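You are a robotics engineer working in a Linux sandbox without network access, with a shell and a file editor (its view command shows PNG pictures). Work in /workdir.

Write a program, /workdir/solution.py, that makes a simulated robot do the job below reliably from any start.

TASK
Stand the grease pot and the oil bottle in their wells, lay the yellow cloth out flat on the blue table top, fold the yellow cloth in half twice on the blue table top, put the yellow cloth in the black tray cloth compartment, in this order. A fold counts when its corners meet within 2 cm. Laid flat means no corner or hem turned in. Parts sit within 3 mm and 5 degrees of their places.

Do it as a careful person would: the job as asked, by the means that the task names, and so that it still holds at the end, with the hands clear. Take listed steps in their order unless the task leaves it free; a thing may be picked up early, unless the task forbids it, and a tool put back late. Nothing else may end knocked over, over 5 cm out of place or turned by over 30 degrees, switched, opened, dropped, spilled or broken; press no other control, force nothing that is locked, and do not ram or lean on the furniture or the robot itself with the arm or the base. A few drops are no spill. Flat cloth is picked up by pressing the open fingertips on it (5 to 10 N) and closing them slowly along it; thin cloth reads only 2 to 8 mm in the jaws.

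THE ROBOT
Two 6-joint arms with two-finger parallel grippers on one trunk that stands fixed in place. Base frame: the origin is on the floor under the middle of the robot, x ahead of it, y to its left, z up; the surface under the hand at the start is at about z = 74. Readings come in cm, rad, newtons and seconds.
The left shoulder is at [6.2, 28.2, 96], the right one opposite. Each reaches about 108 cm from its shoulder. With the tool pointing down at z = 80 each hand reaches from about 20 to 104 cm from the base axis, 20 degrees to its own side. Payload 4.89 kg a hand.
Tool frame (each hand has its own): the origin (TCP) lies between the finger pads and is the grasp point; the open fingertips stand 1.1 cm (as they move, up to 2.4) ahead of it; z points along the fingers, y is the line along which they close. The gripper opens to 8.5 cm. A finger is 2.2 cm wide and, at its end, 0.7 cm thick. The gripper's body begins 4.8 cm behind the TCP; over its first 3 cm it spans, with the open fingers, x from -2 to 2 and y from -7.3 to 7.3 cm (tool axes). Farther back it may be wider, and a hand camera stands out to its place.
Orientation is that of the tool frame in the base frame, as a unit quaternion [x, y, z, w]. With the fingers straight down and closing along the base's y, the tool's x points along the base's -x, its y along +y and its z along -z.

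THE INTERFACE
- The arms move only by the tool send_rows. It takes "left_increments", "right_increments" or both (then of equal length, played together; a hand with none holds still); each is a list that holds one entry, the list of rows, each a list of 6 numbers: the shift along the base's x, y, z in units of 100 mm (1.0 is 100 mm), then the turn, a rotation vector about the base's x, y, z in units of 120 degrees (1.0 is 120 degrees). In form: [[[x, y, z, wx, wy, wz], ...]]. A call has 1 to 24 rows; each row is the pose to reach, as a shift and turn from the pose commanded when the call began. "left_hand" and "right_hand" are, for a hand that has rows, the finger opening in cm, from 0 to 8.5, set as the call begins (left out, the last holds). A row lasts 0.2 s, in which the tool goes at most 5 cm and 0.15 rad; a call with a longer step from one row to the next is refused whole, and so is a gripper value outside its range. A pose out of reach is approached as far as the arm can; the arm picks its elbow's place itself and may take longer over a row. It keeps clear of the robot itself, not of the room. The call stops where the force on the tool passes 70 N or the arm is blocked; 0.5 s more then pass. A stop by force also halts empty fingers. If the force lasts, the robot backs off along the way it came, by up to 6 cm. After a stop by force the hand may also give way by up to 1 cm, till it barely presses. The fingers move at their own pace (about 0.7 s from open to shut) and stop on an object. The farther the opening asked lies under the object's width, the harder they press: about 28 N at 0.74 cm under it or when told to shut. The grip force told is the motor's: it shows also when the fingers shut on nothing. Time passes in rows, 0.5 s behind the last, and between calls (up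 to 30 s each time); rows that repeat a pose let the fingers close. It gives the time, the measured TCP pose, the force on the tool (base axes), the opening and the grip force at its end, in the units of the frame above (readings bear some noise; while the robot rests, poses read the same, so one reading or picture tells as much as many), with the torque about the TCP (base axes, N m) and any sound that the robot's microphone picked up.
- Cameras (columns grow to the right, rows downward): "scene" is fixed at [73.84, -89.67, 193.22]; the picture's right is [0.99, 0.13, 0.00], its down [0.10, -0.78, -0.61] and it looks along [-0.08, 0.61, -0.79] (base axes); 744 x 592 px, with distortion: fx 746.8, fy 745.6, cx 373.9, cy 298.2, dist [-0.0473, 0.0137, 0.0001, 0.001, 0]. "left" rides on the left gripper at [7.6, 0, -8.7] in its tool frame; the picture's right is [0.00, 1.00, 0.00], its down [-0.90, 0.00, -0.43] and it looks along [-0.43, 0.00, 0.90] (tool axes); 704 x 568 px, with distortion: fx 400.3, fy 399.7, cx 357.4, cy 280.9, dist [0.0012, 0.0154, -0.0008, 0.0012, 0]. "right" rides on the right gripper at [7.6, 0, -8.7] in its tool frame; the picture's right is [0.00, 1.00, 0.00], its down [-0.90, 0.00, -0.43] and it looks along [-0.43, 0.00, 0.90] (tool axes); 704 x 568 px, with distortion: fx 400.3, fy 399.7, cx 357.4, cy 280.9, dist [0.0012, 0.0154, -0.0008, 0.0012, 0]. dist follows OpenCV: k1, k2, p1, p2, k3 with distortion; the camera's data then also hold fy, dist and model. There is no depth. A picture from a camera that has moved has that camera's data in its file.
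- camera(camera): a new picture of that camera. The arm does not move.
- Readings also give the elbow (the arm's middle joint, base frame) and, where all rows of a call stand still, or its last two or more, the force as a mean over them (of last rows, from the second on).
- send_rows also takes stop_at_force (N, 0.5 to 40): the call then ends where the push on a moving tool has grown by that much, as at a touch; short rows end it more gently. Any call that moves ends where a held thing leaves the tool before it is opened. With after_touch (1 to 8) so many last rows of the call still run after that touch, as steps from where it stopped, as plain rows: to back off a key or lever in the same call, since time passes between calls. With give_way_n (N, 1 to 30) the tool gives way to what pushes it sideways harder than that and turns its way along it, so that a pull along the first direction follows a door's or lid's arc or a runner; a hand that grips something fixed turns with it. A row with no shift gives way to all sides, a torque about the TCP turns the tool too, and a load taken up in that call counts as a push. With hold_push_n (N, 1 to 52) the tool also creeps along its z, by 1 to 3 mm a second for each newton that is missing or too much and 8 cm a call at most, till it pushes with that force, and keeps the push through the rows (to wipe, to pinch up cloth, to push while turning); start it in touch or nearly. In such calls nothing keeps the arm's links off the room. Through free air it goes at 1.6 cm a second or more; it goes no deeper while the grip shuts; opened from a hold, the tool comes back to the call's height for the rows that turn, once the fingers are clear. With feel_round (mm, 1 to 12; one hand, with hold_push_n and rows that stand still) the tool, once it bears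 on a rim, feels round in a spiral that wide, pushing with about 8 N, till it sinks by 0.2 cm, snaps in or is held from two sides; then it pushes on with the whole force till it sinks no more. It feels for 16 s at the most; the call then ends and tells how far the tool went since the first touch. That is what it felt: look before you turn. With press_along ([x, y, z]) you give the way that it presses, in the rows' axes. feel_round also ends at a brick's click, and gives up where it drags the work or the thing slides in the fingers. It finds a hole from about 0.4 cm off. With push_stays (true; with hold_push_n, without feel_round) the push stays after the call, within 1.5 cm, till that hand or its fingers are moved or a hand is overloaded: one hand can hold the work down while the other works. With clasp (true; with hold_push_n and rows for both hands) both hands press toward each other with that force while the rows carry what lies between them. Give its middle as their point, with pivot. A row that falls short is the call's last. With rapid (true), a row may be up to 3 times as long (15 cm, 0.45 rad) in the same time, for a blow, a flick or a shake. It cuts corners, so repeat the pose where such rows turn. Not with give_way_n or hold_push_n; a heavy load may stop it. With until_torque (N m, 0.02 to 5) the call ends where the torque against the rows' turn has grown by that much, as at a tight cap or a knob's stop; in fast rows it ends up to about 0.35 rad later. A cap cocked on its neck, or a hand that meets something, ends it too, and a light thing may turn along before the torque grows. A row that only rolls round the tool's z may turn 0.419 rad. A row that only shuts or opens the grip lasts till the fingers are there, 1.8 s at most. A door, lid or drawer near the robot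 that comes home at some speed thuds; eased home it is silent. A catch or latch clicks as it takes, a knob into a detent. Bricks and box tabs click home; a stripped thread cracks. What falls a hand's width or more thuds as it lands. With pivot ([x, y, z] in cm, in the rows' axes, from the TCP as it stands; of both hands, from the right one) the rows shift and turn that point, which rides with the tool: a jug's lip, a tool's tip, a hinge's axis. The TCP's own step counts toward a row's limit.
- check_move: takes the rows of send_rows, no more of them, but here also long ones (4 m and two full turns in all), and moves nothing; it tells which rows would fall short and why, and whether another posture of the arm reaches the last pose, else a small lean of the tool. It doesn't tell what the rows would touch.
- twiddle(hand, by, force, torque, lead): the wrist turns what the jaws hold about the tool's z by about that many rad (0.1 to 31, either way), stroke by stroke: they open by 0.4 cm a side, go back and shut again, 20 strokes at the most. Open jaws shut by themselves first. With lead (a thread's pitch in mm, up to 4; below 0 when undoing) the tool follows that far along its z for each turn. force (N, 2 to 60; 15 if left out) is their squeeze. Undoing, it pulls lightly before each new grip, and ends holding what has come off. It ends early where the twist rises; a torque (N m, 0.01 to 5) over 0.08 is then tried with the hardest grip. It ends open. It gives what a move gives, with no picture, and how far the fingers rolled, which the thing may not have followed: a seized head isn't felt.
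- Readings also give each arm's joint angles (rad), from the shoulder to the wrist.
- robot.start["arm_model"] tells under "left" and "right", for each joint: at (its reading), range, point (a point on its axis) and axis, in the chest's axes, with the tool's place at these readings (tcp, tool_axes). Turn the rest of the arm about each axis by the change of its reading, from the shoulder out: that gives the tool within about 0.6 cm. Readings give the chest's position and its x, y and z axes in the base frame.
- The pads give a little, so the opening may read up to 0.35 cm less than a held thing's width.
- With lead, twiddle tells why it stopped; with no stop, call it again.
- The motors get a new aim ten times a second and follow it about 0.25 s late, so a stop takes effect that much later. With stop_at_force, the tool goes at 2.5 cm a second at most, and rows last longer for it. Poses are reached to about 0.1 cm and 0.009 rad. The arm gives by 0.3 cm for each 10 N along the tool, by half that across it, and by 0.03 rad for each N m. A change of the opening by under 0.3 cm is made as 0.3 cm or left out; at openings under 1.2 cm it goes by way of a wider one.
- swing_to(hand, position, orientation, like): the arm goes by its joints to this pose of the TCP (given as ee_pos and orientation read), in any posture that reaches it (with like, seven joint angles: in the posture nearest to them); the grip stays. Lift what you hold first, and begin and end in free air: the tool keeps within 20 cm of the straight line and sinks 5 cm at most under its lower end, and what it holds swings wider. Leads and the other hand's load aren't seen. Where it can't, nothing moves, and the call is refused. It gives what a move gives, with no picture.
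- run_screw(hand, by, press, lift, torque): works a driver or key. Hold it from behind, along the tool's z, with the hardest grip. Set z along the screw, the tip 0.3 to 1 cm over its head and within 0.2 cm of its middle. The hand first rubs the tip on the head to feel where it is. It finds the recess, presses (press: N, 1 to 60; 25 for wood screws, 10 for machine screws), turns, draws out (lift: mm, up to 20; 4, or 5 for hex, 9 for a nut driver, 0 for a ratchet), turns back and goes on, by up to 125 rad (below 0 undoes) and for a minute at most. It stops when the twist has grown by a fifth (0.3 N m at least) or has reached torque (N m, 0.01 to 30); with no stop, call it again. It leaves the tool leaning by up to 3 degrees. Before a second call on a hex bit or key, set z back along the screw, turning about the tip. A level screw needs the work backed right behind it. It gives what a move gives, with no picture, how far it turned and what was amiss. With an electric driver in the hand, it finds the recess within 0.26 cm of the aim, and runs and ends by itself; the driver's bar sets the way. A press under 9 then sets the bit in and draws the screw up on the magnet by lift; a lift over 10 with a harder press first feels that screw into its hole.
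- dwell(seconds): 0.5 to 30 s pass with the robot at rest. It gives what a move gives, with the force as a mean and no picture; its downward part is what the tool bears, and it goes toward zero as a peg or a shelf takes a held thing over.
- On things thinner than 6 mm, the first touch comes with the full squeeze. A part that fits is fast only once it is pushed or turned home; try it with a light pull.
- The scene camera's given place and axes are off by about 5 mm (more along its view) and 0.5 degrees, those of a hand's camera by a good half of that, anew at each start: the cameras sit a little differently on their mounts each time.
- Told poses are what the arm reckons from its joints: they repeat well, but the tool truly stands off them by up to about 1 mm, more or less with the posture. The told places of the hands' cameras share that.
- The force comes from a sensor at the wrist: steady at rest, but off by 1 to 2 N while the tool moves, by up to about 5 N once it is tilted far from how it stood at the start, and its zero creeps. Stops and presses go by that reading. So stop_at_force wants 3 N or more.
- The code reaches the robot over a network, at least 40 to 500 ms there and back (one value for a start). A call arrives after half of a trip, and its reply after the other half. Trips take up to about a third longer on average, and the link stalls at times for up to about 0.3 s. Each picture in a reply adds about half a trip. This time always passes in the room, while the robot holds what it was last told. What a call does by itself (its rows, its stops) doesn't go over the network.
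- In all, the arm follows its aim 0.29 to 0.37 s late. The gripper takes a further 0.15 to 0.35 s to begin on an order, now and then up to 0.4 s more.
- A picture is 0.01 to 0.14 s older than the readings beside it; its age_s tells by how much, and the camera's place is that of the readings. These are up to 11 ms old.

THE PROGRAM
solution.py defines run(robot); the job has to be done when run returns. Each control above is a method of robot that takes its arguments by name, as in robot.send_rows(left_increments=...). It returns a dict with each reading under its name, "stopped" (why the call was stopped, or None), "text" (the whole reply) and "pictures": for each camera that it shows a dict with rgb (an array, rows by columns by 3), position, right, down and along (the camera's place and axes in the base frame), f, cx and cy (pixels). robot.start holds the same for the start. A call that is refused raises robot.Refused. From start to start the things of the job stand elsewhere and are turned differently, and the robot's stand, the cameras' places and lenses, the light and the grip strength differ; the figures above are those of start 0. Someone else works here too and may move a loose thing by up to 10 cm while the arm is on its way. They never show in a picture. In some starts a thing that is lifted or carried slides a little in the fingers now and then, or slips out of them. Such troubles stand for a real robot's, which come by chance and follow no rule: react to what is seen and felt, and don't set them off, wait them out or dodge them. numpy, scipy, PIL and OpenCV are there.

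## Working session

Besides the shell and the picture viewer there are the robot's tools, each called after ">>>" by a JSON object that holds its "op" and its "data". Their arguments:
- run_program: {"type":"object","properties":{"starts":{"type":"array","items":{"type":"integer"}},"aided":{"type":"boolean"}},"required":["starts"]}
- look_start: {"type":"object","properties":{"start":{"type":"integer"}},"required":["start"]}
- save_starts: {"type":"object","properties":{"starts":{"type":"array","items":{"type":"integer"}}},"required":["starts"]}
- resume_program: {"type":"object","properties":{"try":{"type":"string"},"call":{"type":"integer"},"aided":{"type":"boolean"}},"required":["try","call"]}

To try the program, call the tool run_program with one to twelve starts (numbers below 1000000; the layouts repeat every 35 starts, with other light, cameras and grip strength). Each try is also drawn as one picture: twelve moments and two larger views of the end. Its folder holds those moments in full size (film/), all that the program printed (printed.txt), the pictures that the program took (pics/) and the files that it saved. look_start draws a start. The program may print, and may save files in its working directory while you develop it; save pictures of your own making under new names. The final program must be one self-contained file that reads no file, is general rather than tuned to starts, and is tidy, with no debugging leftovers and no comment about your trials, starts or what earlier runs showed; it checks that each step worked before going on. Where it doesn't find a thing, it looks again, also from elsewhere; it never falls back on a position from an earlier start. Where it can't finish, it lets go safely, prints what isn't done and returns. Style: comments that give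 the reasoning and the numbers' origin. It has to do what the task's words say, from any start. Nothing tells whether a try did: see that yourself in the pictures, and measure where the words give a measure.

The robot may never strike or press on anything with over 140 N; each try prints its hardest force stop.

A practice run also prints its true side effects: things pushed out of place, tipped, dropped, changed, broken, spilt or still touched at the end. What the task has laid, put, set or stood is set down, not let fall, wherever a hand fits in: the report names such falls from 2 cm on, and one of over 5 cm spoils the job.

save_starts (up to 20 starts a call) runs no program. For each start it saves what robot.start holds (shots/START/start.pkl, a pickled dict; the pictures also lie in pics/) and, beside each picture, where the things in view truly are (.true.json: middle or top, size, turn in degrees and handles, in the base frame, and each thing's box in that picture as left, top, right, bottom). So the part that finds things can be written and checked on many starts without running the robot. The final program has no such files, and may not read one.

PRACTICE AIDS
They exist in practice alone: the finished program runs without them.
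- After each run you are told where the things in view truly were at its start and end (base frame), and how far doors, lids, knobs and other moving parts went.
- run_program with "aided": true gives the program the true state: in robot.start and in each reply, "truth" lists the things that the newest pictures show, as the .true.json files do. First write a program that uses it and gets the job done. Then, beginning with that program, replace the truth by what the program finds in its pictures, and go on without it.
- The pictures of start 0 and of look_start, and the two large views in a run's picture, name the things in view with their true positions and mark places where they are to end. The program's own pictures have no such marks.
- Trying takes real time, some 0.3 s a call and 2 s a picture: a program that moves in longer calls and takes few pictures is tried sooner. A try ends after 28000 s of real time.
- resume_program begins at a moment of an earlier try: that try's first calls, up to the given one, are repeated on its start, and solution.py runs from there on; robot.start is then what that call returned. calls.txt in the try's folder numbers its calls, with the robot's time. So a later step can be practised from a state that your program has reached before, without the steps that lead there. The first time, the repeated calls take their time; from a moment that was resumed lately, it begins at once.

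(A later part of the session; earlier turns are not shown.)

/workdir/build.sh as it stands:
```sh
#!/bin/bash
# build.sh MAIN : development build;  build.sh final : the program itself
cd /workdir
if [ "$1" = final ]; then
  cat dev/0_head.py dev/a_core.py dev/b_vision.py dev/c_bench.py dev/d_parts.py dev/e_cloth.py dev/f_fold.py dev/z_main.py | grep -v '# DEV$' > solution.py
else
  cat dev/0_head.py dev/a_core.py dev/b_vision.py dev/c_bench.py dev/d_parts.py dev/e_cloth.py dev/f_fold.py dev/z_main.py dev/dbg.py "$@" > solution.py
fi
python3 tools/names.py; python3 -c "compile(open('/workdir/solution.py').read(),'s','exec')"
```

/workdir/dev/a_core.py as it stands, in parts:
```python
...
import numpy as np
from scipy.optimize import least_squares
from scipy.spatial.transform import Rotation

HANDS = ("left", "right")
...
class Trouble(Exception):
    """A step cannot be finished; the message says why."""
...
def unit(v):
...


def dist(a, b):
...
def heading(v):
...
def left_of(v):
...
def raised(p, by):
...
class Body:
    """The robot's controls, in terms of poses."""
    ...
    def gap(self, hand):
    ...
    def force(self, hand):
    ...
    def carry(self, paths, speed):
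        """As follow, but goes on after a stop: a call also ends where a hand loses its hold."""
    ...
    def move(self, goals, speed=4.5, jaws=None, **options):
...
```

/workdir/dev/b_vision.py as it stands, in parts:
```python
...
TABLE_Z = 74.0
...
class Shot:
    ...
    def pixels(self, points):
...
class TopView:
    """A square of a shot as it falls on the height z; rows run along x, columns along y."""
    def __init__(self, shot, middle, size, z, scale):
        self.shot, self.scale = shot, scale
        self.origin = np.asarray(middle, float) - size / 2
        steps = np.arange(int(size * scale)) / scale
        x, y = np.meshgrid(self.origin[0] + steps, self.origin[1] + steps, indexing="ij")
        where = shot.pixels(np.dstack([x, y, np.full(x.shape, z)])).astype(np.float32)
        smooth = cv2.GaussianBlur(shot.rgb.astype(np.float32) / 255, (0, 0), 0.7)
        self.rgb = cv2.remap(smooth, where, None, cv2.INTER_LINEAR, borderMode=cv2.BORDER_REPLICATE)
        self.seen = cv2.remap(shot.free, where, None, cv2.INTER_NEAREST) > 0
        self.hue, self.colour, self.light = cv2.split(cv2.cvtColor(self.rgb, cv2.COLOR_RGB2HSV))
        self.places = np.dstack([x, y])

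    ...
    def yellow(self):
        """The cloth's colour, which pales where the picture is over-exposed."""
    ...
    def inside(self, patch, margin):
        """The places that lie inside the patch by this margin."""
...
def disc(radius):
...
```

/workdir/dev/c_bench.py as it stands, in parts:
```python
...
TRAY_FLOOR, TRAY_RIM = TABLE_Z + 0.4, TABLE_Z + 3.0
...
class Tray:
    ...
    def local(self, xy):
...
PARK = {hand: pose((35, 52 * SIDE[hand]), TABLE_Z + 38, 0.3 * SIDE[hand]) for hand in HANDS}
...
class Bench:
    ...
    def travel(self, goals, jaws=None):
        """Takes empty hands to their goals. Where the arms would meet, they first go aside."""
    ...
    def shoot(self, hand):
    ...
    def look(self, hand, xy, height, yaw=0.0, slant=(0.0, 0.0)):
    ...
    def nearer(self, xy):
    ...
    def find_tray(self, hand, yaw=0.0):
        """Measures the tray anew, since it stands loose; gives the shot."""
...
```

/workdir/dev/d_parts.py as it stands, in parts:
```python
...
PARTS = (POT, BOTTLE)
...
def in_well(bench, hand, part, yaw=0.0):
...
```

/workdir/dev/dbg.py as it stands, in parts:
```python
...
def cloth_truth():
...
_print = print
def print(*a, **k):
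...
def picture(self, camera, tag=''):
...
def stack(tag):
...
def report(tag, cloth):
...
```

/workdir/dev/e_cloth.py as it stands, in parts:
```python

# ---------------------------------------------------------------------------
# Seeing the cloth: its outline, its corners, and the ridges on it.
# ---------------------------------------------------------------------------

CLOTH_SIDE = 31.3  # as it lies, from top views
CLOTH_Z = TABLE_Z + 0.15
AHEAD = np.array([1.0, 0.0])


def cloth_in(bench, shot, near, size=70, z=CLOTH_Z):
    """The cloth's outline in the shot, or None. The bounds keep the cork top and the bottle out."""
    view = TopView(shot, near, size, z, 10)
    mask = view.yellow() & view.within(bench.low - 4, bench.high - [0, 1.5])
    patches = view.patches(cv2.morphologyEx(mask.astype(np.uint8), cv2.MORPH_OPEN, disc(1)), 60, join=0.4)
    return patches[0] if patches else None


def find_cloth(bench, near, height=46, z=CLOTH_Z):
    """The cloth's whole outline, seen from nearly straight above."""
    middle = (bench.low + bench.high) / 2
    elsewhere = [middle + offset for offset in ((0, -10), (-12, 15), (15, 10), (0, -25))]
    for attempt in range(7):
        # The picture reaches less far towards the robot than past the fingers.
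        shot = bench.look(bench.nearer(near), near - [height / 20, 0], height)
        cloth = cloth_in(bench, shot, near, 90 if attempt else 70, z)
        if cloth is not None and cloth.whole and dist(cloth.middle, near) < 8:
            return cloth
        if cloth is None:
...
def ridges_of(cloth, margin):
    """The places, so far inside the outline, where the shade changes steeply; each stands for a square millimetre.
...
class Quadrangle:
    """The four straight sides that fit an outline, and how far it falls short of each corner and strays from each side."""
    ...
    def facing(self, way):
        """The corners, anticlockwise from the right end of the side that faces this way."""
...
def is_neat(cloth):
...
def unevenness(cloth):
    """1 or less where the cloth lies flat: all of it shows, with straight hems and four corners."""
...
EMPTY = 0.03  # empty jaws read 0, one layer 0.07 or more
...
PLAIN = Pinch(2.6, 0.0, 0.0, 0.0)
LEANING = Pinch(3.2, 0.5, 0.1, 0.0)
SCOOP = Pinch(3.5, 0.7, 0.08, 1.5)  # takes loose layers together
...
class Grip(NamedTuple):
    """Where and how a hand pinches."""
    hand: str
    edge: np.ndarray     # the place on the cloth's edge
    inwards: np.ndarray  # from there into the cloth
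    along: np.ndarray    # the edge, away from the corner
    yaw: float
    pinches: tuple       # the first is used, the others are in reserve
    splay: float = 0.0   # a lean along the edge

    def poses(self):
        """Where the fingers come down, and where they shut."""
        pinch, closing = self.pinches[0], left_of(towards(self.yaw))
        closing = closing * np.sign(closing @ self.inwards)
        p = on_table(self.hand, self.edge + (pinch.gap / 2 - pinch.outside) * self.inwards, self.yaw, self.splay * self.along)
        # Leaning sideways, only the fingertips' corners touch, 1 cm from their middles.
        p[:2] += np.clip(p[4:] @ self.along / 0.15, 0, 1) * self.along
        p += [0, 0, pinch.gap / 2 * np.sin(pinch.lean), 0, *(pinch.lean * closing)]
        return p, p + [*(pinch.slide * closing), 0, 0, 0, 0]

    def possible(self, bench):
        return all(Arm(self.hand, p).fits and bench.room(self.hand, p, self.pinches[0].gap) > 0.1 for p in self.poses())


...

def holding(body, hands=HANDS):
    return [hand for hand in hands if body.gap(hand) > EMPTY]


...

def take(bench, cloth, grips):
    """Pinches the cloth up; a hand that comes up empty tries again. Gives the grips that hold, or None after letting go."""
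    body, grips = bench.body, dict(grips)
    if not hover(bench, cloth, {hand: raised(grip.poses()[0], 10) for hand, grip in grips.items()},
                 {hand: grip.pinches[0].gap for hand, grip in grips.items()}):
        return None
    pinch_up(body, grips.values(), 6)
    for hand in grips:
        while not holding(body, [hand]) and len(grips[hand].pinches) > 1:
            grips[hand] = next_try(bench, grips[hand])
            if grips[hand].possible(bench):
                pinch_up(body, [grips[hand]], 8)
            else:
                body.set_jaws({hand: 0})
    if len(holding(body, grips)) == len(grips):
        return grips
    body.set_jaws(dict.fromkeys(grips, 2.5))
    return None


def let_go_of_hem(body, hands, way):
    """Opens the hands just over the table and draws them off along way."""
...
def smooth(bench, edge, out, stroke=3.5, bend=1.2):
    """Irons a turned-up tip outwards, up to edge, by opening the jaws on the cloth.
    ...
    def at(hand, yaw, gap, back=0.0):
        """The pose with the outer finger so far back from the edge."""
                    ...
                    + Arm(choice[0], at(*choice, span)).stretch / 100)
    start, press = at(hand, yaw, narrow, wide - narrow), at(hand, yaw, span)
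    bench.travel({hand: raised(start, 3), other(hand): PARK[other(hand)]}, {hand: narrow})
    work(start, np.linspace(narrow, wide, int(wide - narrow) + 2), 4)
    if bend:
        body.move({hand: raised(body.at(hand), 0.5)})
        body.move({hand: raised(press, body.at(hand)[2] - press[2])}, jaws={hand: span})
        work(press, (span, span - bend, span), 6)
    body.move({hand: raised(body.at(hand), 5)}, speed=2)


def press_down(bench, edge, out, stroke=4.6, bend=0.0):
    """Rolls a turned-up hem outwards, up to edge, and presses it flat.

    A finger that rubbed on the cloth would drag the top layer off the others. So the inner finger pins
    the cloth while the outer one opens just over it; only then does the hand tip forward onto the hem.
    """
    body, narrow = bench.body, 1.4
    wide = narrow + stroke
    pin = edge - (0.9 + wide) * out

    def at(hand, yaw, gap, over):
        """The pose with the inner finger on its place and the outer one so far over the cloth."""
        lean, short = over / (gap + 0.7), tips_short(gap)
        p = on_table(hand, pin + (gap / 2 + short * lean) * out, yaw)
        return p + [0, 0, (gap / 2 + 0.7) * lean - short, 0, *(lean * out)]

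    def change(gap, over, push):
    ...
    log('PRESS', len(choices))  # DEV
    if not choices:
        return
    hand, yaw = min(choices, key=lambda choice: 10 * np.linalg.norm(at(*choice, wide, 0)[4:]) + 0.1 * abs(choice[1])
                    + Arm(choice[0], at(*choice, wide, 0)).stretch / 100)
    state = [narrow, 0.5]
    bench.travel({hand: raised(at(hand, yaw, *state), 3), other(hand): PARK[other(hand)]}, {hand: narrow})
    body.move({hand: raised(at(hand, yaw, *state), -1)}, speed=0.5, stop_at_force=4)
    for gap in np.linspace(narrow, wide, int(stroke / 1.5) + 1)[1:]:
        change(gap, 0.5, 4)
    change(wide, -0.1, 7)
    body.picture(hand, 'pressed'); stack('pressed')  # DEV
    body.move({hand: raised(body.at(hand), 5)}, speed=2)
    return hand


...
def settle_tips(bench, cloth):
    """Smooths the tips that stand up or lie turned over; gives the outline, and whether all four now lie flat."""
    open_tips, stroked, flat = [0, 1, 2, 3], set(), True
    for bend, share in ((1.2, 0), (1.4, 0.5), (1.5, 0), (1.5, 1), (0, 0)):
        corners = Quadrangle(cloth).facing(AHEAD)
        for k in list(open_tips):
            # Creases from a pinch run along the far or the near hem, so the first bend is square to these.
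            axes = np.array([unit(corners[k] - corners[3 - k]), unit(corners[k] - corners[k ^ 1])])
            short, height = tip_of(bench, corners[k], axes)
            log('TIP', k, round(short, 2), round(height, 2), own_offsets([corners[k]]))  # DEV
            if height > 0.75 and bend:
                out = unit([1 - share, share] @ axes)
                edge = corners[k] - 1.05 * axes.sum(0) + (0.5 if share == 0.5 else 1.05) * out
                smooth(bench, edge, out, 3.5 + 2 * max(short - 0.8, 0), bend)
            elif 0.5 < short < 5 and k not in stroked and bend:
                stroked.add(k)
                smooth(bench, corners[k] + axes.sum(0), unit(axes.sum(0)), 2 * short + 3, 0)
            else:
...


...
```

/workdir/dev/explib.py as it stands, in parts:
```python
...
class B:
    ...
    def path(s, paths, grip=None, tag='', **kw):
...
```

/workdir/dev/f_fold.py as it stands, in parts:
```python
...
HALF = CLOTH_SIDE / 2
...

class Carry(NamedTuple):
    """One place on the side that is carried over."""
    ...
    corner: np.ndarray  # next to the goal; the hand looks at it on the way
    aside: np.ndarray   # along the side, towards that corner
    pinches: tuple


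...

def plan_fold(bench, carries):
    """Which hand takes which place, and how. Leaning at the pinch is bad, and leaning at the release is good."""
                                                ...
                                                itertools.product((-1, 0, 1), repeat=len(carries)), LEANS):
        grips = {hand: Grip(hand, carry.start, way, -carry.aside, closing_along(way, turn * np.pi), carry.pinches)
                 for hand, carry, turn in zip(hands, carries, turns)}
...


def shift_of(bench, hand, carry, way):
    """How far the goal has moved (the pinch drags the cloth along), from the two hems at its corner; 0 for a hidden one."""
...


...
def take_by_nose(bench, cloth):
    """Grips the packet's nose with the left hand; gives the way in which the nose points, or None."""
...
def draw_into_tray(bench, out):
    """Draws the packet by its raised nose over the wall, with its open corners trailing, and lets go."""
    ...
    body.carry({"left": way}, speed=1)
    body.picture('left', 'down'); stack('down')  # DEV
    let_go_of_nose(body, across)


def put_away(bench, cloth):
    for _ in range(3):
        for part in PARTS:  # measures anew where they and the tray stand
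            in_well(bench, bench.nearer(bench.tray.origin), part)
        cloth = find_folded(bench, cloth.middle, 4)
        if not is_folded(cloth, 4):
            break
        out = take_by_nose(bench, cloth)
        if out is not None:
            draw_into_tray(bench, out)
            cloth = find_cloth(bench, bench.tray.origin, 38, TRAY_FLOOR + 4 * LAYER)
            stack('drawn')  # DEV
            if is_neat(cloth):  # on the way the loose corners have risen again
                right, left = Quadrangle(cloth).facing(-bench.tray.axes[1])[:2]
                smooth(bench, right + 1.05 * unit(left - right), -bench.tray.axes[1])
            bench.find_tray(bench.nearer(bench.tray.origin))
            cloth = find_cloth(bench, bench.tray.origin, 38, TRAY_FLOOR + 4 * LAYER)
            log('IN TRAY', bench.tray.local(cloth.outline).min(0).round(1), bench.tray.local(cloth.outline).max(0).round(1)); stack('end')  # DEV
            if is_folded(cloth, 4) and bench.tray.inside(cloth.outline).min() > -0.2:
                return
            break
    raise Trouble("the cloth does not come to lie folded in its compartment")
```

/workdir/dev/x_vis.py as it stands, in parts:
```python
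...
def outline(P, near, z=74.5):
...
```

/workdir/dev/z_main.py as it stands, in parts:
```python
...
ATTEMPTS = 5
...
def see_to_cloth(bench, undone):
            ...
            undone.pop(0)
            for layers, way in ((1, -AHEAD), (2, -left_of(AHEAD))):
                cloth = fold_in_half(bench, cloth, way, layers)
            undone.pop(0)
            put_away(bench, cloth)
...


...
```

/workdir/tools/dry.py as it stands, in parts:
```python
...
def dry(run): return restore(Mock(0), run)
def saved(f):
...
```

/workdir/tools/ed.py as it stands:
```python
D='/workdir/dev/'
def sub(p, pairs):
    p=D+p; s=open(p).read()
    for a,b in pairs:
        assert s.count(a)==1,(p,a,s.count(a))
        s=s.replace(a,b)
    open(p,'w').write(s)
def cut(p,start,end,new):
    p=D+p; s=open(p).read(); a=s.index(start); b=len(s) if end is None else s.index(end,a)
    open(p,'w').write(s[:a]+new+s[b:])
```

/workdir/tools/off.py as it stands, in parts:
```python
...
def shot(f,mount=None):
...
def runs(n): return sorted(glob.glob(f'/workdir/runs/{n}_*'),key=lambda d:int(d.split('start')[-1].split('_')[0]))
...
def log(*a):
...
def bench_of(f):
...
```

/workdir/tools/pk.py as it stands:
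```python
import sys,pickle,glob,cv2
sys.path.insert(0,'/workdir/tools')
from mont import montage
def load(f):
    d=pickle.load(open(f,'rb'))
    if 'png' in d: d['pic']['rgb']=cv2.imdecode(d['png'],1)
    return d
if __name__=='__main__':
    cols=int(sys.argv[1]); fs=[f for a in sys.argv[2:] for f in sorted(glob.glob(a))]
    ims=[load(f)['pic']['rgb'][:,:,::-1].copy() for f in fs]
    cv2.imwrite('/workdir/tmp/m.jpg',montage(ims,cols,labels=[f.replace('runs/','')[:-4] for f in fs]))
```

View /workdir/tmp/m.jpg

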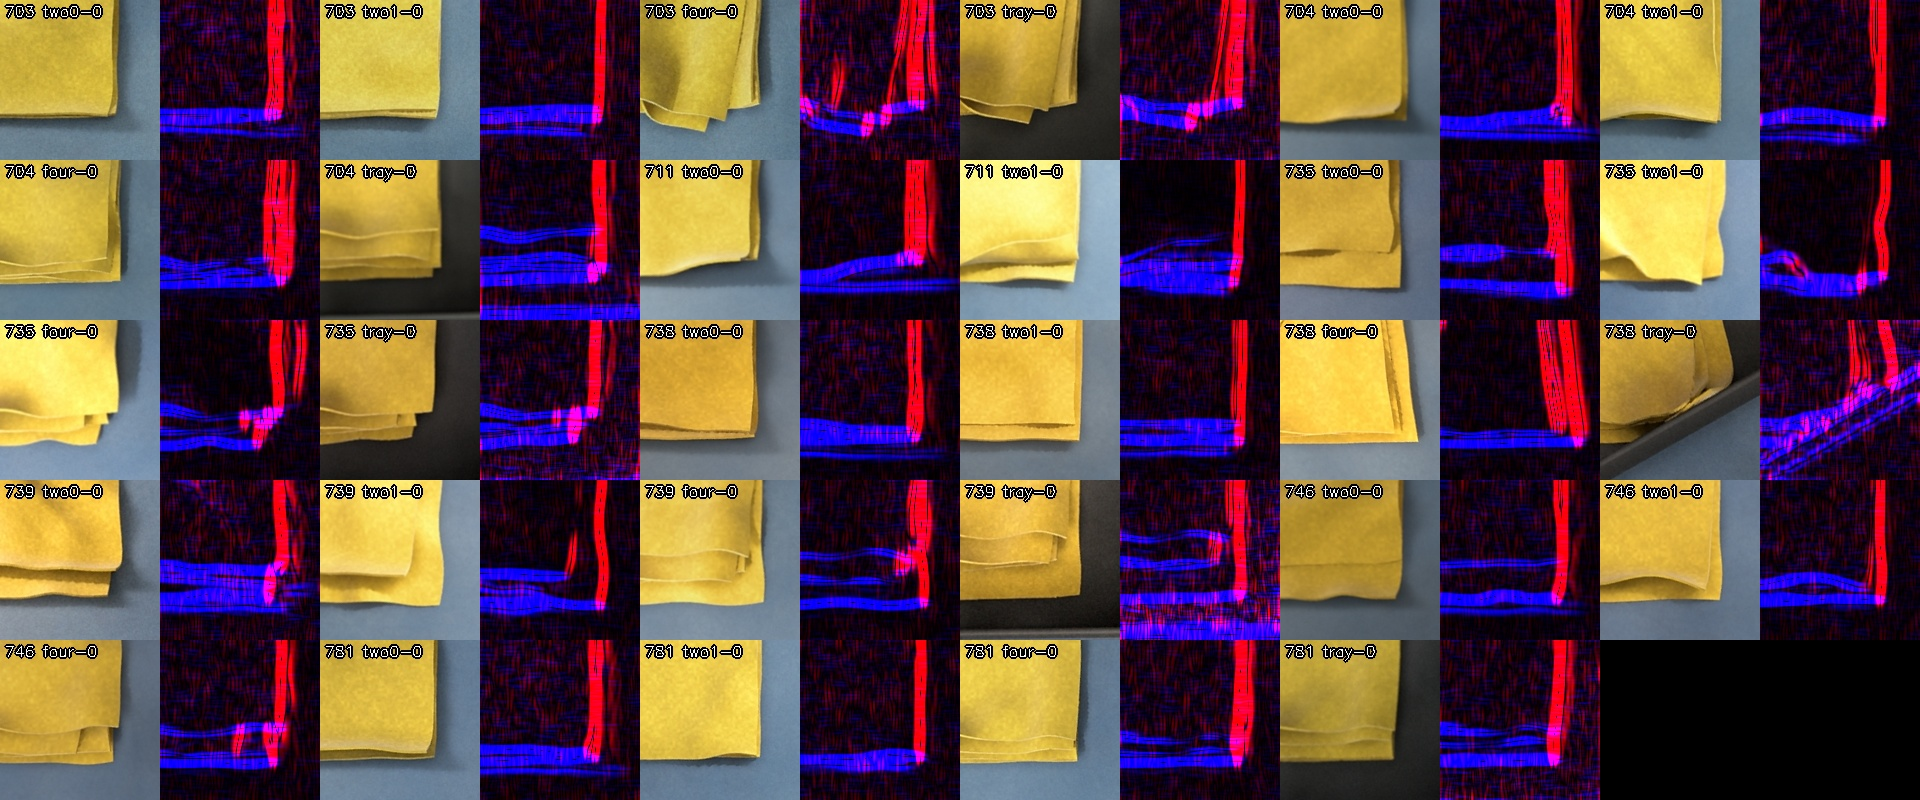

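```bash
cd /workdir; cat > tmp/c3.py <<'E'
exec(open('/workdir/tools/off.py').read())
def stagger(shot, corner, axes, z):
    depths = []
    for out, along in (axes, axes[::-1]):
        scale = 20
        across, lengthwise = np.meshgrid(np.arange(-5.5, 2, 1 / scale), np.arange(-5, -0.8, 1 / scale), indexing="ij")
        places = corner + across[..., None] * out + lengthwise[..., None] * along
        where = shot.pixels(np.dstack([places, np.full(across.shape, z)])).astype(np.float32)
        rgb = cv2.remap(shot.rgb.astype(np.float32) / 255, where, None, cv2.INTER_CUBIC).clip(0)
        shade = np.log(rgb[..., :2].sum(2) + 0.05)
        sharp = np.abs(cv2.GaussianBlur(shade, (0, 0), 5, sigmaY=1) - cv2.GaussianBlur(shade, (0, 0), 5, sigmaY=2.5))
        noise=np.median(sharp[:40])
        _, labels, stats, _ = cv2.connectedComponentsWithStats(cv2.dilate((sharp > max(0.006,4.5*noise)).astype(np.uint8),np.ones((3,3))))
        lines = (labels > 0) & (stats[labels, cv2.CC_STAT_WIDTH] > 1.5 * scale)
        inner = across[lines.argmax(0), 0] + 0.3
        hue,col,light=cv2.split(cv2.cvtColor(cv2.GaussianBlur(rgb,(0,0),1.5),cv2.COLOR_RGB2HSV)); yel=((hue>33)&(hue<68)&(col>0.33)&(light>0.15))|((hue>42)&(hue<80)&(col>0.13)&(light>0.85))
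        outer=across[-1-yel[::-1].argmax(0),0]; ok=yel.any(0)&lines.any(0); ok[:30]=False
        depths.append((np.percentile(outer[ok],80)-np.median(inner[ok])) if ok.any() else 9)
    return np.array(depths),noise
def cases(run,tags):
  for d in runs(run):
    for tag in tags:
      for f in sorted(glob.glob(d+f'/p*corner-{tag}-0.pkl')):
        n=int(os.path.basename(f)[1:4]); g=[x for x in sorted(glob.glob(d+'/p*find_cloth*')) if int(os.path.basename(x)[1:4])<n][-1]
        s0=shot(g); b=bench_of(g); z=74.25 if 'two' in tag else 74.5 if 'four' in tag else 74.9
        cl=cloth_in(b,s0,np.array(s0.truth['yellow cloth']['centre'][:2]),70,z)
        c=Quadrangle(cl).facing(-AHEAD if 'two' in tag else -left_of(AHEAD)); k=int('two1' in tag)
        axes=np.array([unit(c[k]-c[3-k]),unit(c[k]-c[k^1])])
        s=shot(f); s9=shot(glob.glob(d+f'/p*corner-{tag}-9.pkl')[0]); t=np.array(s.truth['yellow cloth']['own_corners']); t=t[np.linalg.norm(t[:,:2]-c[k],axis=1)<7]
        loc=(t[:,:2]-c[k])@axes.T; a,nz=stagger(s,c[k],axes,z); a9,_=stagger(s9,c[k],axes,z)
        ex=np.array([dist(c[k],c[3-k]),dist(c[k],c[k^1])])-[HALF,HALF*(2 if 'two' in tag else 1)]
        print(d[-3:],f'{tag:5s}',a.round(1),a9.round(1),'true',np.ptp(loc,axis=0).round(1),'dz %.1f'%np.ptp(t[:,2]),'3d %.1f'%max(dist(p,q) for p in t for q in t),'excess',ex.round(1),'%.4f'%nz)
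cases('064',['two0','two1']); cases('064',['four','tray'])
E
python3 tmp/c3.py
```

```text
703 two0  [0.2 0.2] [0.5 0.4] true [0.1 0.4] dz 0.2 3d 0.5 excess [-0.   0.6] 0.0024
703 two1  [ 0.4 -0. ] [0.6 0.2] true [0.4 0. ] dz 0.1 3d 0.4 excess [-0.2  0.6] 0.0018
704 two0  [0.2 0.3] [0.6 0.4] true [0.2 0.4] dz 1.5 3d 1.6 excess [ 0.3 -0.1] 0.0018
704 two1  [ 0.3 -0. ] [0.5 0.2] true [0.3 0. ] dz 0.9 3d 0.9 excess [ 0.2 -0.1] 0.0021
711 two0  [0.2 0.5] [0.6 1. ] true [0.3 0.6] dz 1.1 3d 1.3 excess [0.5 0. ] 0.0014
711 two1  [ 1.9 -0.1] [2.3 0.3] true [2.1 0.2] dz 0.9 3d 2.3 excess [-0.1  0. ] 0.0009
735 two0  [1.8 0.4] [1.9 0.6] true [1.7 0.4] dz 0.0 3d 1.7 excess [ 0.8 -0.2] 0.0017
735 two1  [0.2 0.4] [0.4 0.9] true [0.5 1. ] dz 0.1 3d 1.1 excess [-0.1 -0.2] 0.0012
738 two0  [0.5 0.2] [0.6 0.4] true [0.2 0.2] dz 0.0 3d 0.3 excess [-0.1  0.4] 0.0022
738 two1  [0.9 0.2] [0.9 0.4] true [0.8 0.2] dz 0.3 3d 0.9 excess [0.1 0.4] 0.0019
739 two0  [1.4 0.1] [1.6 0.6] true [1.2 0.3] dz 0.5 3d 1.3 excess [-0.   0.2] 0.0025
739 two1  [1.4 1.5] [2.  1.9] true [1.2 1.3] dz 1.5 3d 2.3 excess [0.5 0.2] 0.0017
746 two0  [1.7 0. ] [1.6 0.1] true [1.9 0.2] dz 0.7 3d 2.1 excess [0.7 0.4] 0.0021
746 two1  [1.  0.4] [1.3 0.7] true [0.2 0.5] dz 1.3 3d 1.4 excess [-0.1  0.4] 0.0021
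781 two0  [0.3 0.1] [0.6 0.3] true [0.1 0.2] dz 0.5 3d 0.5 excess [-0.2  0.5] 0.0024
781 two1  [0.2 0. ] [0.3 0.1] true [0. 0.] dz 0.5 3d 0.5 excess [0.1 0.5] 0.0020
703 four  [0.6 4. ] [0.8 4.3] true [1.3 2.7] dz 0.6 3d 3.0 excess [ 0.3 -0.6] 0.0043
703 tray  [0.8 1. ] [1.  1.2] true [1.  2.1] dz 0.3 3d 2.4 excess [0.6 0.6] 0.0026
704 four  [0.9 0.6] [1.4 0.9] true [0.9 0.6] dz 1.4 3d 1.7 excess [0.1 0.3] 0.0019
704 tray  [2.3 0.4] [2.8 0.7] true [2.  0.6] dz 1.0 3d 2.3 excess [1.  0.7] 0.0018
735 four  [1.3 0.1] [1.7 0.3] true [1.3 1.6] dz 0.9 3d 1.9 excess [0.3 0.2] 0.0013
735 tray  [1.4 0.2] [1.6 0.2] true [1.  1.7] dz 0.4 3d 1.8 excess [0.6 0.9] 0.0023
738 four  [0.4 1.2] [0.8 1.5] true [0.2 1.1] dz 0.5 3d 1.2 excess [ 8.9 -0.7] 0.0011
738 tray  [0.8 2.1] [ 1.4 -0.1] true [0.8 1.3] dz 0.7 3d 1.5 excess [ 1.3 -1.2] 0.0026
739 four  [2.5 1.1] [3.2 2.4] true [2.  1.4] dz 1.0 3d 2.3 excess [0.7 0.3] 0.0015
739 tray  [3.2 1.4] [3.7 1.7] true [2.6 1.4] dz 0.7 3d 2.7 excess [1.7 0.9] 0.0023
746 four  [1.7 0.1] [2.2 2. ] true [1.4 2.1] dz 0.9 3d 2.4 excess [0.3 0.6] 0.0019
781 four  [0.5 0.1] [1.4 0.3] true [0.9 0.2] dz 0.7 3d 1.1 excess [0.1 0. ] 0.0024
781 tray  [1.6 0.2] [2.  0.3] true [1.3 0.2] dz 0.7 3d 1.5 excess [0.5 0.5] 0.0021
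```

```bash
cd /workdir; mkdir -p dev/bak064; cp dev/{a_core,b_vision,c_bench,d_parts,e_cloth,f_fold,z_main,t_one}.py dev/bak064/; cat > tmp/e.py <<'E'
exec(open('/workdir/tools/ed.py').read())
sub('a_core.py',[("from scipy.optimize import least_squares\n","from scipy.ndimage import gaussian_filter\nfrom scipy.optimize import least_squares\n")])
sub('e_cloth.py',[
("    splay: float = 0.0   # a lean along the edge\n",""),
("self.yaw, self.splay * self.along)","self.yaw)"),
("def press_down(bench, edge, out, stroke=4.6, bend=0.0):","def press_down(bench, edge, out):"),
("    body, narrow = bench.body, 1.4\n    wide = narrow + stroke\n","    body, narrow, wide = bench.body, 1.4, 6.0\n"),
("np.linspace(narrow, wide, int(stroke / 1.5) + 1)[1:]","np.linspace(narrow, wide, 4)[1:]"),
("    body.picture(hand, 'pressed'); stack('pressed')  # DEV\n    body.move({hand: raised(body.at(hand), 5)}, speed=2)\n    return hand\n","    body.move({hand: raised(body.at(hand), 5)}, speed=2)\n"),
("""def holding(body, hands=HANDS):
    return [hand for hand in hands if body.gap(hand) > EMPTY]""","""def holding(body, hands=HANDS, least=EMPTY):
    return [hand for hand in hands if body.gap(hand) > least]"""),
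("def take(bench, cloth, grips):\n    \"\"\"Pinches the cloth up; a hand that comes up empty tries again.","def take(bench, cloth, grips, least=EMPTY):\n    \"\"\"Pinches the cloth up; a hand whose jaws read under least tries again."),
("while not holding(body, [hand]) and len","while not holding(body, [hand], least) and len"),
("if len(holding(body, grips)) == len(grips):","if len(holding(body, grips, least)) == len(grips):"),
("""            if height > 0.75 and bend:
""","""            if height > (0.3 if short > 0.6 and k in stroked else 0.75) and bend:
"""),
])
cut('f_fold.py','\n\n# ------','class Carry','''

# ---------------------------------------------------------------------------
# Folding. One side of the cloth is pinched up, carried over in an arc and laid
# on the other side, whose corners the hands look at on the way.
# ---------------------------------------------------------------------------

HALF = CLOTH_SIDE / 2
LAYER = 0.125  # what each layer adds to the height at which the outline is seen


class Halving(NamedTuple):
    """One of the two folds."""
    way: np.ndarray
    layers: int     # afterwards
    pinches: tuple
    least: float    # what the jaws read at least when they hold all the layers
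    lag: float      # by how much the lower half is still the longer when the hands look, if it is to end even
    limit: float    # how far apart the corners may lie


# The corners are to meet within 2 cm, and the height of the layers takes up part of that.
FIRST = Halving(-AHEAD, 2, (PLAIN, LEANING, SCOOP), EMPTY, 0.8, 1.3)
SECOND = Halving(-left_of(AHEAD), 4, (SCOOP,) * 3, 0.3, 2.4, 1.6)


''')
sub('f_fold.py',[("    aside: np.ndarray   # along the side, towards that corner\n    pinches: tuple\n","    aside: np.ndarray   # along the side, towards that corner\n"),
("def plan_fold(bench, carries):","""def carries_for(cloth, halving):
    \"\"\"The long side is taken by its ends, where a corner that hung free would curl under.

    The doubled cloth is stiff enough to be carried by its middle, which leaves its corners uncreased.
    Seen along the second fold's way, these corners are on the right.
    \"\"\"
    right_goal, left_goal, left, right = Quadrangle(cloth).facing(halving.way)
    aside = unit(right + right_goal - left - left_goal)
    if halving is SECOND:
        return [Carry((right + left - 0.4 * aside) / 2, (right_goal + left_goal) / 2, right_goal, aside)]
    return [Carry(start - 1.3 * out, goal - 1.3 * out, goal, out)
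            for start, goal, out in ((right, right_goal, aside), (left, left_goal, -aside))]


def plan_fold(bench, carries, pinches):"""),
("turn * np.pi), carry.pinches)","turn * np.pi), pinches)")])
cut('f_fold.py','def shift_of','# ---------------------------------------------------------------------------\n# Putting','''def shift_of(shot, carry, way, lag):
    """How far the release has to move. What the shot does not show counts as being in place.

    The pinch drags the cloth along, which shows in the two hems at the corner. And it may have
    taken up less cloth than was meant; then the crease lies too far from that corner.
    """
    axes = np.array([way, carry.aside])

    def rim(z):
        view = TopView(shot, carry.corner - HALF / 2 * way, 30, z, 15)
        cloth = cv2.morphologyEx(view.yellow().astype(np.uint8), cv2.MORPH_OPEN, disc(2))
        edge = (cloth > cv2.erode(cloth, disc(1))) & (cv2.erode(view.seen.astype(np.uint8), disc(4)) > 0)
        return (view.places[edge] - carry.corner) @ axes.T

    def line(offsets, k, near, within):
        found = offsets[(np.abs(offsets[:, k] - near) < within) & (np.abs(offsets[:, 1 - k] - shift[1 - k] + 2.8) < 1.5), k]
        return np.median(found) if len(found) > 15 else near

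    shift, hems = np.zeros(2), rim(CLOTH_Z + 0.1)
    for k in (0, 1, 0):
        shift[k] = line(hems, k, 0, 2.5)
    lower = shift[0] - line(rim(TABLE_Z + 0.8), 0, shift[0] - HALF - 0.8, 4)
    log('SHIFT', shift.round(2), round(2 * lower - dist(carry.start, carry.goal), 2))  # DEV
    return shift @ axes + np.clip(2 * lower - dist(carry.start, carry.goal) - lag, 0, 2.2) * way


def carry_over(bench, fold, lag):
    body = bench.body
    body.carry({hand: poses[:-1] for hand, poses in fold.arcs().items()}, speed=1.5)
    arcs = fold.arcs({hand: shift_of(bench.shoot(hand), carry, fold.way, lag) for hand, carry in fold.carries.items()})
    body.carry({hand: poses[-1:] for hand, poses in arcs.items()}, speed=1)
    log('HELD', [(body.gap(h), body.force(h).round(1).tolist()) for h in fold.grips])  # DEV
    let_go_of_hem(body, list(fold.grips), fold.way)


def find_folded(bench, near, layers, floor=TABLE_Z):
    return find_cloth(bench, near, 38, floor + LAYER * layers)


def is_folded(cloth, layers):
    """Whether the outline is about the rectangle that so many layers make, with no flap turned back on it."""
    if not is_neat(cloth):
        return False
    quad = Quadrangle(cloth)
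    excess = np.sort(quad.sides) - [HALF, HALF, 4 * HALF / layers, 4 * HALF / layers]
    log('FOLDED?', layers, excess.round(1), quad.missing.round(1), quad.dents.round(1), 'ridges', len(ridges_of(cloth, 1)), len(ridges_of(cloth, 3.5)))  # DEV
    return np.abs(excess).max() < 1.8 and quad.missing.max() < 1.5 and quad.dents.max() < 1.2 and len(ridges_of(cloth, 3.5)) < 100


def stagger(view, corner, out, along):
    """Next to the corner, how far the innermost edge that shows lies behind the outline.

    A layer's edge is a thin line of shade or light, several times as sharp as the cloth's grain.
    """
    shade = np.log(view.rgb[..., :2].sum(axis=2) + 0.05)
    fine, coarse = (gaussian_filter(shade, np.where(np.abs(out) > 0.7, across, 5)) for across in (0.7, 2.5))
    depth, aside = (corner - view.places) @ out, (corner - view.places) @ along
    sharp, near = np.abs(fine - coarse), (depth < 4.5) & (np.abs(aside - 3) < 2.2)
    sharp = near & (sharp > max(0.006, 4.5 * np.median(sharp[(depth > 3.5) & (aside > 1.5)])))
    _, labels, stats, _ = cv2.connectedComponentsWithStats(cv2.dilate(sharp.astype(np.uint8), disc(1)))
    lines = sharp & (stats[labels, cv2.CC_STAT_WIDTH if abs(out[0]) > 0.7 else cv2.CC_STAT_HEIGHT] > 1.5 * view.scale)
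    cloth = cv2.morphologyEx(view.yellow().astype(np.uint8), cv2.MORPH_OPEN, disc(2)) > 0
    strips = [near & (np.abs(aside - place) < 0.15) for place in np.arange(1.0, 2.7, 0.4)]
    return np.median([depth[lines & strip].max(initial=-9) - depth[cloth & strip].min(initial=-1 if not (cloth & strip).any() else 9) - 0.25 for strip in strips])


def corners_apart(bench, cloth, halving, k):
    """How far the corners at the k-th end of the open side lie apart: along the fold's way, and across it.

    An upper layer that ends short shows its edge in a close view. One that overhangs hides the others,
    but makes the outline longer by half as much, or wider by as much.
    """
    corners = Quadrangle(cloth).facing(halving.way)
    axes = np.array([unit(corners[k] - corners[3 - k]), unit(corners[k] - corners[k ^ 1])])
    shot = bench.look(bench.nearer(corners[k]), corners[k], 20, heading(-axes.sum(0)))
    view = TopView(shot, corners[k] - 2 * axes.sum(0), 9, cloth.view.z, 20)
    short = [stagger(view, corners[k], *pair) for pair in (axes, axes[::-1])]
    over = [2 * (dist(corners[k], corners[3 - k]) - HALF - 0.2), dist(corners[k], corners[k ^ 1]) - 4 * HALF / halving.layers - 0.5]
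    log('APART', halving.layers, k, np.round(short, 1), np.round(over, 1), true_apart(corners[k], axes))  # DEV
    return np.max([short, over, (0, 0)], axis=0)


def settle_fold(bench, cloth, halving, limit):
    """Smooths the hem where the pinches have turned it up, till the corners meet within limit; gives the outline."""
    way, layers = halving.way, halving.layers
    report(f'carried{layers}', cloth)  # DEV
    apart = dict.fromkeys((0, 1) if halving is FIRST else (0,), np.zeros(2))
    for round_ in range(3):
        if not is_neat(cloth):
            break
        corners = Quadrangle(cloth).facing(way)
        for k, (short, _) in apart.items():
            out, along = unit(corners[k] - corners[3 - k]), unit(corners[k ^ 1] - corners[k])
            if halving is FIRST:
                smooth(bench, corners[k] + 1.05 * along, out, 3.8 + max(short - 1, 0))
            else:
                press_down(bench, corners[k] + (HALF / 2, 2, 4.5)[round_] * along, out)
        cloth = find_folded(bench, cloth.middle, layers)
        report(f'smoothed{layers}', cloth)  # DEV
        if is_folded(cloth, layers):
            apart = {k: corners_apart(bench, cloth, halving, k) for k in apart}
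            apart = {k: gaps for k, gaps in apart.items() if np.linalg.norm(gaps) > limit}
            if not apart:
                return cloth
    if DEV.get('lenient') and is_neat(cloth): log('REJECT', layers); return cloth  # DEV
    raise Trouble("the corners of a fold do not meet")


def fold_in_half(bench, cloth, halving):
    """Gives the outline afterwards."""
    for _ in range(3):
        carries = carries_for(cloth, halving)
        fold = plan_fold(bench, carries, halving.pinches)
        idle = {hand: PARK[hand] for hand in HANDS if hand not in fold.grips and dist(bench.body.at(hand), PARK[hand]) > 1}
        if idle:
            bench.travel(idle)
        grips = take(bench, cloth, fold.grips, halving.least)
        if grips:
            carry_over(bench, fold._replace(grips=grips), halving.lag)
            return settle_fold(bench, find_folded(bench, cloth.middle + HALF / 2 * fold.way, halving.layers), halving, halving.limit)
        cloth = find_folded(bench, cloth.middle, halving.layers // 2)
        if not (unevenness(cloth) <= 1 if halving is FIRST else is_folded(cloth, 2)):
            break
    raise Trouble("the cloth cannot be pinched up for a fold")


''')
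cut('f_fold.py','def put_away',None,'''def put_away(bench, cloth):
    for _ in range(3):
        for part in PARTS:  # measures anew where they and the tray stand
            in_well(bench, bench.nearer(bench.tray.origin), part)
        cloth = find_folded(bench, cloth.middle, 4)
        if not is_folded(cloth, 4):
            if not DEV.get('lenient'): break  # DEV
            log('REJECT outline') if True else  # DEVX
            break
        out = take_by_nose(bench, cloth)
        if out is not None:
            draw_into_tray(bench, out)
            bench.find_tray(bench.nearer(bench.tray.origin))
            cloth = find_folded(bench, bench.tray.origin, 4, TRAY_FLOOR + 0.3)  # the draw has loosened the layers
            log('IN TRAY', bench.tray.local(cloth.outline).min(0).round(1), bench.tray.local(cloth.outline).max(0).round(1)); stack('end')  # DEV
            if (is_folded(cloth, 4) and bench.tray.inside(cloth.outline).min() > -0.2
                    and np.linalg.norm(corners_apart(bench, cloth, SECOND, 0)) < SECOND.limit + 0.15):
                return
            break
    raise Trouble("the cloth does not come to lie folded in its compartment")
'''.replace("""            if not DEV.get('lenient'): break  # DEV
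            log('REJECT outline') if True else  # DEVX
""",""))
sub('f_fold.py',[("    body.picture('left', 'down'); stack('down')  # DEV\n","")])
sub('b_vision.py',[("self.shot, self.scale = shot, scale","self.shot, self.z, self.scale = shot, z, scale")])
sub('z_main.py',[("""            for layers, way in ((1, -AHEAD), (2, -left_of(AHEAD))):
                cloth = fold_in_half(bench, cloth, way, layers)
""","""            for halving in (FIRST, SECOND):
                cloth = fold_in_half(bench, cloth, halving)
""")])
open(D+'dbg.py','a').write('''
def true_apart(corner, axes):
    if not cloth_truth(): return ''
    t = np.array(cloth_truth()[0]); t = t[np.linalg.norm(t[:, :2] - corner, axis=1) < 7]
    if not len(t): return 'none'
    return f"true {np.ptp((t[:, :2] - corner) @ axes.T, axis=0).round(1)} dz {np.ptp(t[:, 2]):.1f} 3d {max(dist(p, q) for p in t for q in t):.1f} n{len(t)}"
''')
E
python3 tmp/e.py; echo 'def true_apart(*a): return ""' >> tools/off.py
cat > tmp/c3.py <<'E'
exec(open('/workdir/tools/off.py').read())
def cases(run,tags):
  for d in runs(run):
    for tag in tags:
      for f in sorted(glob.glob(d+f'/p*corner-{tag}-0.pkl')):
        n=int(os.path.basename(f)[1:4]); g=[x for x in sorted(glob.glob(d+'/p*find_cloth*')) if int(os.path.basename(x)[1:4])<n][-1]
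        s0=shot(g); b=bench_of(g); z=74.25 if 'two' in tag else 74.5 if 'four' in tag else 75.2
        cl=cloth_in(b,s0,np.array(s0.truth['yellow cloth']['centre'][:2]),70,z); H=FIRST if 'two' in tag else SECOND
        c=Quadrangle(cl).facing(H.way); k=int('two1' in tag)
        axes=np.array([unit(c[k]-c[3-k]),unit(c[k]-c[k^1])])
        s=shot(f); t=np.array(s.truth['yellow cloth']['own_corners']); t=t[np.linalg.norm(t[:,:2]-c[k],axis=1)<7]
        loc=(t[:,:2]-c[k])@axes.T; b.look=lambda *a:s; a=corners_apart(b,cl,H,k)
        print(d[-3:],f'{tag:5s}',a.round(1),'%.1f'%np.linalg.norm(a),'true',np.ptp(loc,axis=0).round(1),'dz %.1f'%np.ptp(t[:,2]),'3d %.1f'%max(dist(p,q) for p in t for q in t),is_folded(cl,H.layers))
cases('064',['two0','two1']); cases('064',['four','tray'])
E
python3 tmp/c3.py
```

```text
703 two0  [0.2 0.3] 0.4 true [0.1 0.4] dz 0.2 3d 0.5 True
703 two1  [0.5 0.1] 0.5 true [0.4 0. ] dz 0.1 3d 0.4 True
704 two0  [0.3 0.3] 0.4 true [0.2 0.4] dz 1.5 3d 1.6 True
704 two1  [0.2 0.1] 0.3 true [0.3 0. ] dz 0.9 3d 0.9 True
711 two0  [0.7 0.6] 0.9 true [0.3 0.6] dz 1.1 3d 1.3 True
711 two1  [2. 0.] 2.0 true [2.1 0.2] dz 0.9 3d 2.3 True
735 two0  [1.8 0.5] 1.8 true [1.7 0.4] dz 0.0 3d 1.7 True
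735 two1  [0.2 0.5] 0.5 true [0.5 1. ] dz 0.1 3d 1.1 True
738 two0  [0.5 0.4] 0.6 true [0.2 0.2] dz 0.0 3d 0.3 True
738 two1  [0.9 0.3] 0.9 true [0.8 0.2] dz 0.3 3d 0.9 True
739 two0  [1.4 0.2] 1.4 true [1.2 0.3] dz 0.5 3d 1.3 True
739 two1  [1.4 1.7] 2.2 true [1.2 1.3] dz 1.5 3d 2.3 True
746 two0  [1.8 0.1] 1.8 true [1.9 0.2] dz 0.7 3d 2.1 True
746 two1  [0.9 0.6] 1.0 true [0.2 0.5] dz 1.3 3d 1.4 True
781 two0  [0.4 0.2] 0.4 true [0.1 0.2] dz 0.5 3d 0.5 True
781 two1  [0.2 0.1] 0.2 true [0. 0.] dz 0.5 3d 0.5 True
703 four  [0.3 4.1] 4.1 true [1.3 2.7] dz 0.6 3d 3.0 True
703 tray  [0.7 1.3] 1.5 true [1.  2.1] dz 0.3 3d 2.4 True
704 four  [1.  0.7] 1.2 true [0.9 0.6] dz 1.4 3d 1.7 True
704 tray  [2.3 0.6] 2.4 true [2.  0.6] dz 1.0 3d 2.3 True
735 four  [1.4 1.3] 1.8 true [1.3 1.6] dz 0.9 3d 1.9 True
735 tray  [1.2 0.4] 1.3 true [1.  1.7] dz 0.4 3d 1.8 True
738 four  [17.5  1.2] 17.5 true [0.2 1.1] dz 0.5 3d 1.2 False
738 tray  [1.8 0.5] 1.9 true [0.8 1.3] dz 0.7 3d 1.5 False
739 four  [2.6 1.2] 2.8 true [2.  1.4] dz 1.0 3d 2.3 True
739 tray  [3.2 1.4] 3.5 true [2.6 1.4] dz 0.7 3d 2.7 True
746 four  [1.8 0.3] 1.8 true [1.4 2.1] dz 0.9 3d 2.4 True
781 four  [1.1 0.2] 1.1 true [0.9 0.2] dz 0.7 3d 1.1 True
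781 tray  [1.6 0.2] 1.6 true [1.3 0.2] dz 0.7 3d 1.5 True
```

```bash
cd /workdir; python3 - <<'E'
exec(open('/workdir/tools/ed.py').read())
sub('f_fold.py',[("depth[cloth & strip].min(initial=-1 if not (cloth & strip).any() else 9) - 0.25 for strip in strips])","depth[cloth & strip].min(initial=9) for strip in strips]) - 0.25")])
E
cat > dev/t_one.py <<'E'
class Late(Exception): pass
_send2 = Body.send
def send2(self, *a, **k):
    if time.time() - _T0 > LIMIT: raise Late()
    _send2(self, *a, **k)
Body.send = send2
LIMIT = 1900; ATTEMPTS = 1; DEV['lenient'] = True
_run = run
def run(robot):
    try: _run(robot)
    except Late: pass
    except Exception:
        import traceback; log(traceback.format_exc()); print('EXC')
E
./build.sh dev/t_one.py; cat tools/dry.py; cat tmp/d1.py
```

```text
undefined []
unused ['START', '_picture', 'restore', 'stage']
"dry: the build's names, with a kinematic robot and a saved bench"
import sys, os, pickle, glob, copy, numpy as np
sys.path.insert(0,'/workdir/tools'); from pk import load
os.makedirs('/workdir/tmp/dry_start700', exist_ok=True); os.chdir('/workdir/tmp/dry_start700')
src=open('/workdir/tools/mock.py').read(); exec(src[:src.index('n = int(sys.argv[1])')])
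exec(compile(open('/workdir/solution.py').read(),'solution.py','exec'))
np.set_printoptions(precision=2,suppress=True,linewidth=200)
def dry(run): return restore(Mock(0), run)
def saved(f):
    d=load(f); r=type('R',(),{})(); r.start=d['reply']; b=Body(r); h='left' if '_left_' in os.path.basename(f) else 'right'
    s=Shot(d['pic'],b.at(h),b.gap(h),d['mount']); s.truth={t['name']:t for t in d.get('truth') or []}; s.hand=h; return s
exec(open('/workdir/tools/dry.py').read())
for run in ('063_start738','063_start702','055_start724','055_start733','055_start725'):
    bench=dry(run); far,near,y=lane(bench); x=near-2
    rg,lg,left,right=map(np.array,([x,y-15.6],[x+15.6,y-15.6],[x+15.6,y+15.6],[x,y+15.6])); aside=np.array([-1.,0]); way=np.array([0,-1.])
    t=time.time(); fold=plan_fold(bench,[Carry((right+left)/2,(rg+lg)/2,rg,aside,(SCOOP,)*3)])
    _print(run,list(fold.grips),[a[-1] for a in fold.arcs().values()],round(time.time()-t,1))
    press_down(bench,(rg+lg)/2,way)
    rg,lg,left,right=map(np.array,([x,y-15.6],[x,y+15.6],[x+31.3,y+15.6],[x+31.3,y-15.6])); aside=np.array([0,-1.])
    t=time.time(); fold=plan_fold(bench,[Carry(right-1.3*aside,rg-1.3*aside,rg,aside,(PLAIN,)),Carry(left+1.3*aside,lg+1.3*aside,lg,-aside,(PLAIN,))])
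    _print('   ',list(fold.grips),[a[-1] for a in fold.arcs().values()],round(time.time()-t,1))
    corner_shots(bench,rg,unit([-1,-1]),'x'); corner_shots(bench,lg,unit([-1,1]),'x')
for f in sorted(glob.glob('/workdir/runs/063*/p*shift_of*'))[:14]:
    s=saved(f); c=np.array(s.truth['yellow cloth']['own_corners']); low=c[c[:,2]<77]; k=np.argmin(np.linalg.norm(low[:,:2]-s.place[:2],axis=1)); goal=low[k,:2]
    second=abs(np.diff(low[:,1]))[0]<10
    way,aside=(np.array([0,-1.]),np.array([-1.,0])) if second else (np.array([-1.,0]),np.array([0,SIDE[s.hand]]))
    bench.shoot=lambda h:s
    _print(f[18:32],second,shift_of(bench,s.hand,Carry(0,0,goal+[0.7,0.5],aside,0),way)+[0.7,0.5],low[k,2])
```

```bash
cd /workdir; cat > tmp/d1.py <<'E'
exec(open('/workdir/tools/dry.py').read())
log=lambda *a:_print('   ',*a)
for st in (735,746,781,704):
    run=f'064_start{st}'; d='/workdir/runs/'+run; bench=dry(run)
    fs=sorted(glob.glob(d+'/p*shift_of*'))
    for H,ff in ((FIRST,fs[:2]),(SECOND,fs[2:])):
        n=int(os.path.basename(ff[0])[1:4]); g=[x for x in sorted(glob.glob(d+'/p*find_cloth*')) if int(os.path.basename(x)[1:4])<n][-1]
        s0=saved(g); cl=cloth_in(bench,s0,np.array(s0.truth['yellow cloth']['centre'][:2]))
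        fold=plan_fold(bench,carries_for(cl,H),H.pinches)
        for f in ff:
            s=saved(f); _print(st,s.hand,shift_of(s,fold.carries[s.hand],fold.way,H.lag))
    c=Quadrangle(cl).facing(FIRST.way); press_down(bench,c[0],FIRST.way); smooth(bench,c[0],FIRST.way,4.5)
E
python3 tmp/d1.py 2>&1 | grep -v "#\|FOLD plan"
```

```text
    SHIFT [-0.14 -0.6 ] 2.34
735 left [-1.39 -0.58]
    SHIFT [-0.47  0.55] 0.28
735 right [ 0.47 -0.56]
    SHIFT [-0.52  0.01] 2.63
735 right [-0.02  0.29]
    PRESS 4
    SMOOTH 4
    SHIFT [-0.83 -0.18] 2.48
746 left [-0.83 -0.24]
    SHIFT [-0.54  0.33] 1.27
746 right [ 0.09 -0.32]
    SHIFT [-0.51 -0.03] 3.75
746 right [ 0.09 -0.83]
    PRESS 4
    SMOOTH 4
    SHIFT [-0.72  0.21] -1.14
781 left [0.72 0.22]
    SHIFT [-0.92 -0.09] -1.14
781 right [0.92 0.1 ]
    SHIFT [-0.71 -0.21] 3.0
781 right [0.21 0.11]
    PRESS 4
    SMOOTH 4
    SHIFT [-0.93  0.53] -0.62
704 left [0.97 0.46]
    SHIFT [-0.95 -0.2 ] -0.1
704 right [0.96 0.13]
    SHIFT [-0.35 -0.15] 2.47
704 right [0.18 0.27]
    PRESS 4
    SMOOTH 4
```

```bash
cd /workdir; python3 - <<'E'
exec(open('/workdir/tools/ed.py').read())
sub('f_fold.py',[("    aside: np.ndarray   # along the side, towards that corner\n","    aside: np.ndarray   # along the side, towards that corner\n    length: float       # of the edge that is halved there\n"),
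("right_goal, aside)]\n","right_goal, aside, dist(right, right_goal))]\n"),
("goal - 1.3 * out, goal, out)","goal - 1.3 * out, goal, out, dist(start, goal))"),
("round(2 * lower - dist(carry.start, carry.goal), 2)","round(2 * lower - carry.length, 2)"),
("2 * lower - dist(carry.start, carry.goal) - lag","2 * lower - carry.length - lag")])
E
./build.sh dev/t_one.py; python3 tmp/d1.py 2>&1 | grep "SHIFT"
```

```text
undefined []
unused ['START', '_picture', 'restore', 'stage']
    SHIFT [-0.14 -0.6 ] 2.34
    SHIFT [-0.47  0.55] 0.28
    SHIFT [-0.52  0.01] 3.13
    SHIFT [-0.83 -0.18] 2.48
    SHIFT [-0.54  0.33] 1.27
    SHIFT [-0.51 -0.03] 3.79
    SHIFT [-0.72  0.21] -1.14
    SHIFT [-0.92 -0.09] -1.14
    SHIFT [-0.71 -0.21] 2.97
    SHIFT [-0.93  0.53] -0.62
    SHIFT [-0.95 -0.2 ] -0.1
    SHIFT [-0.35 -0.15] 3.14
```

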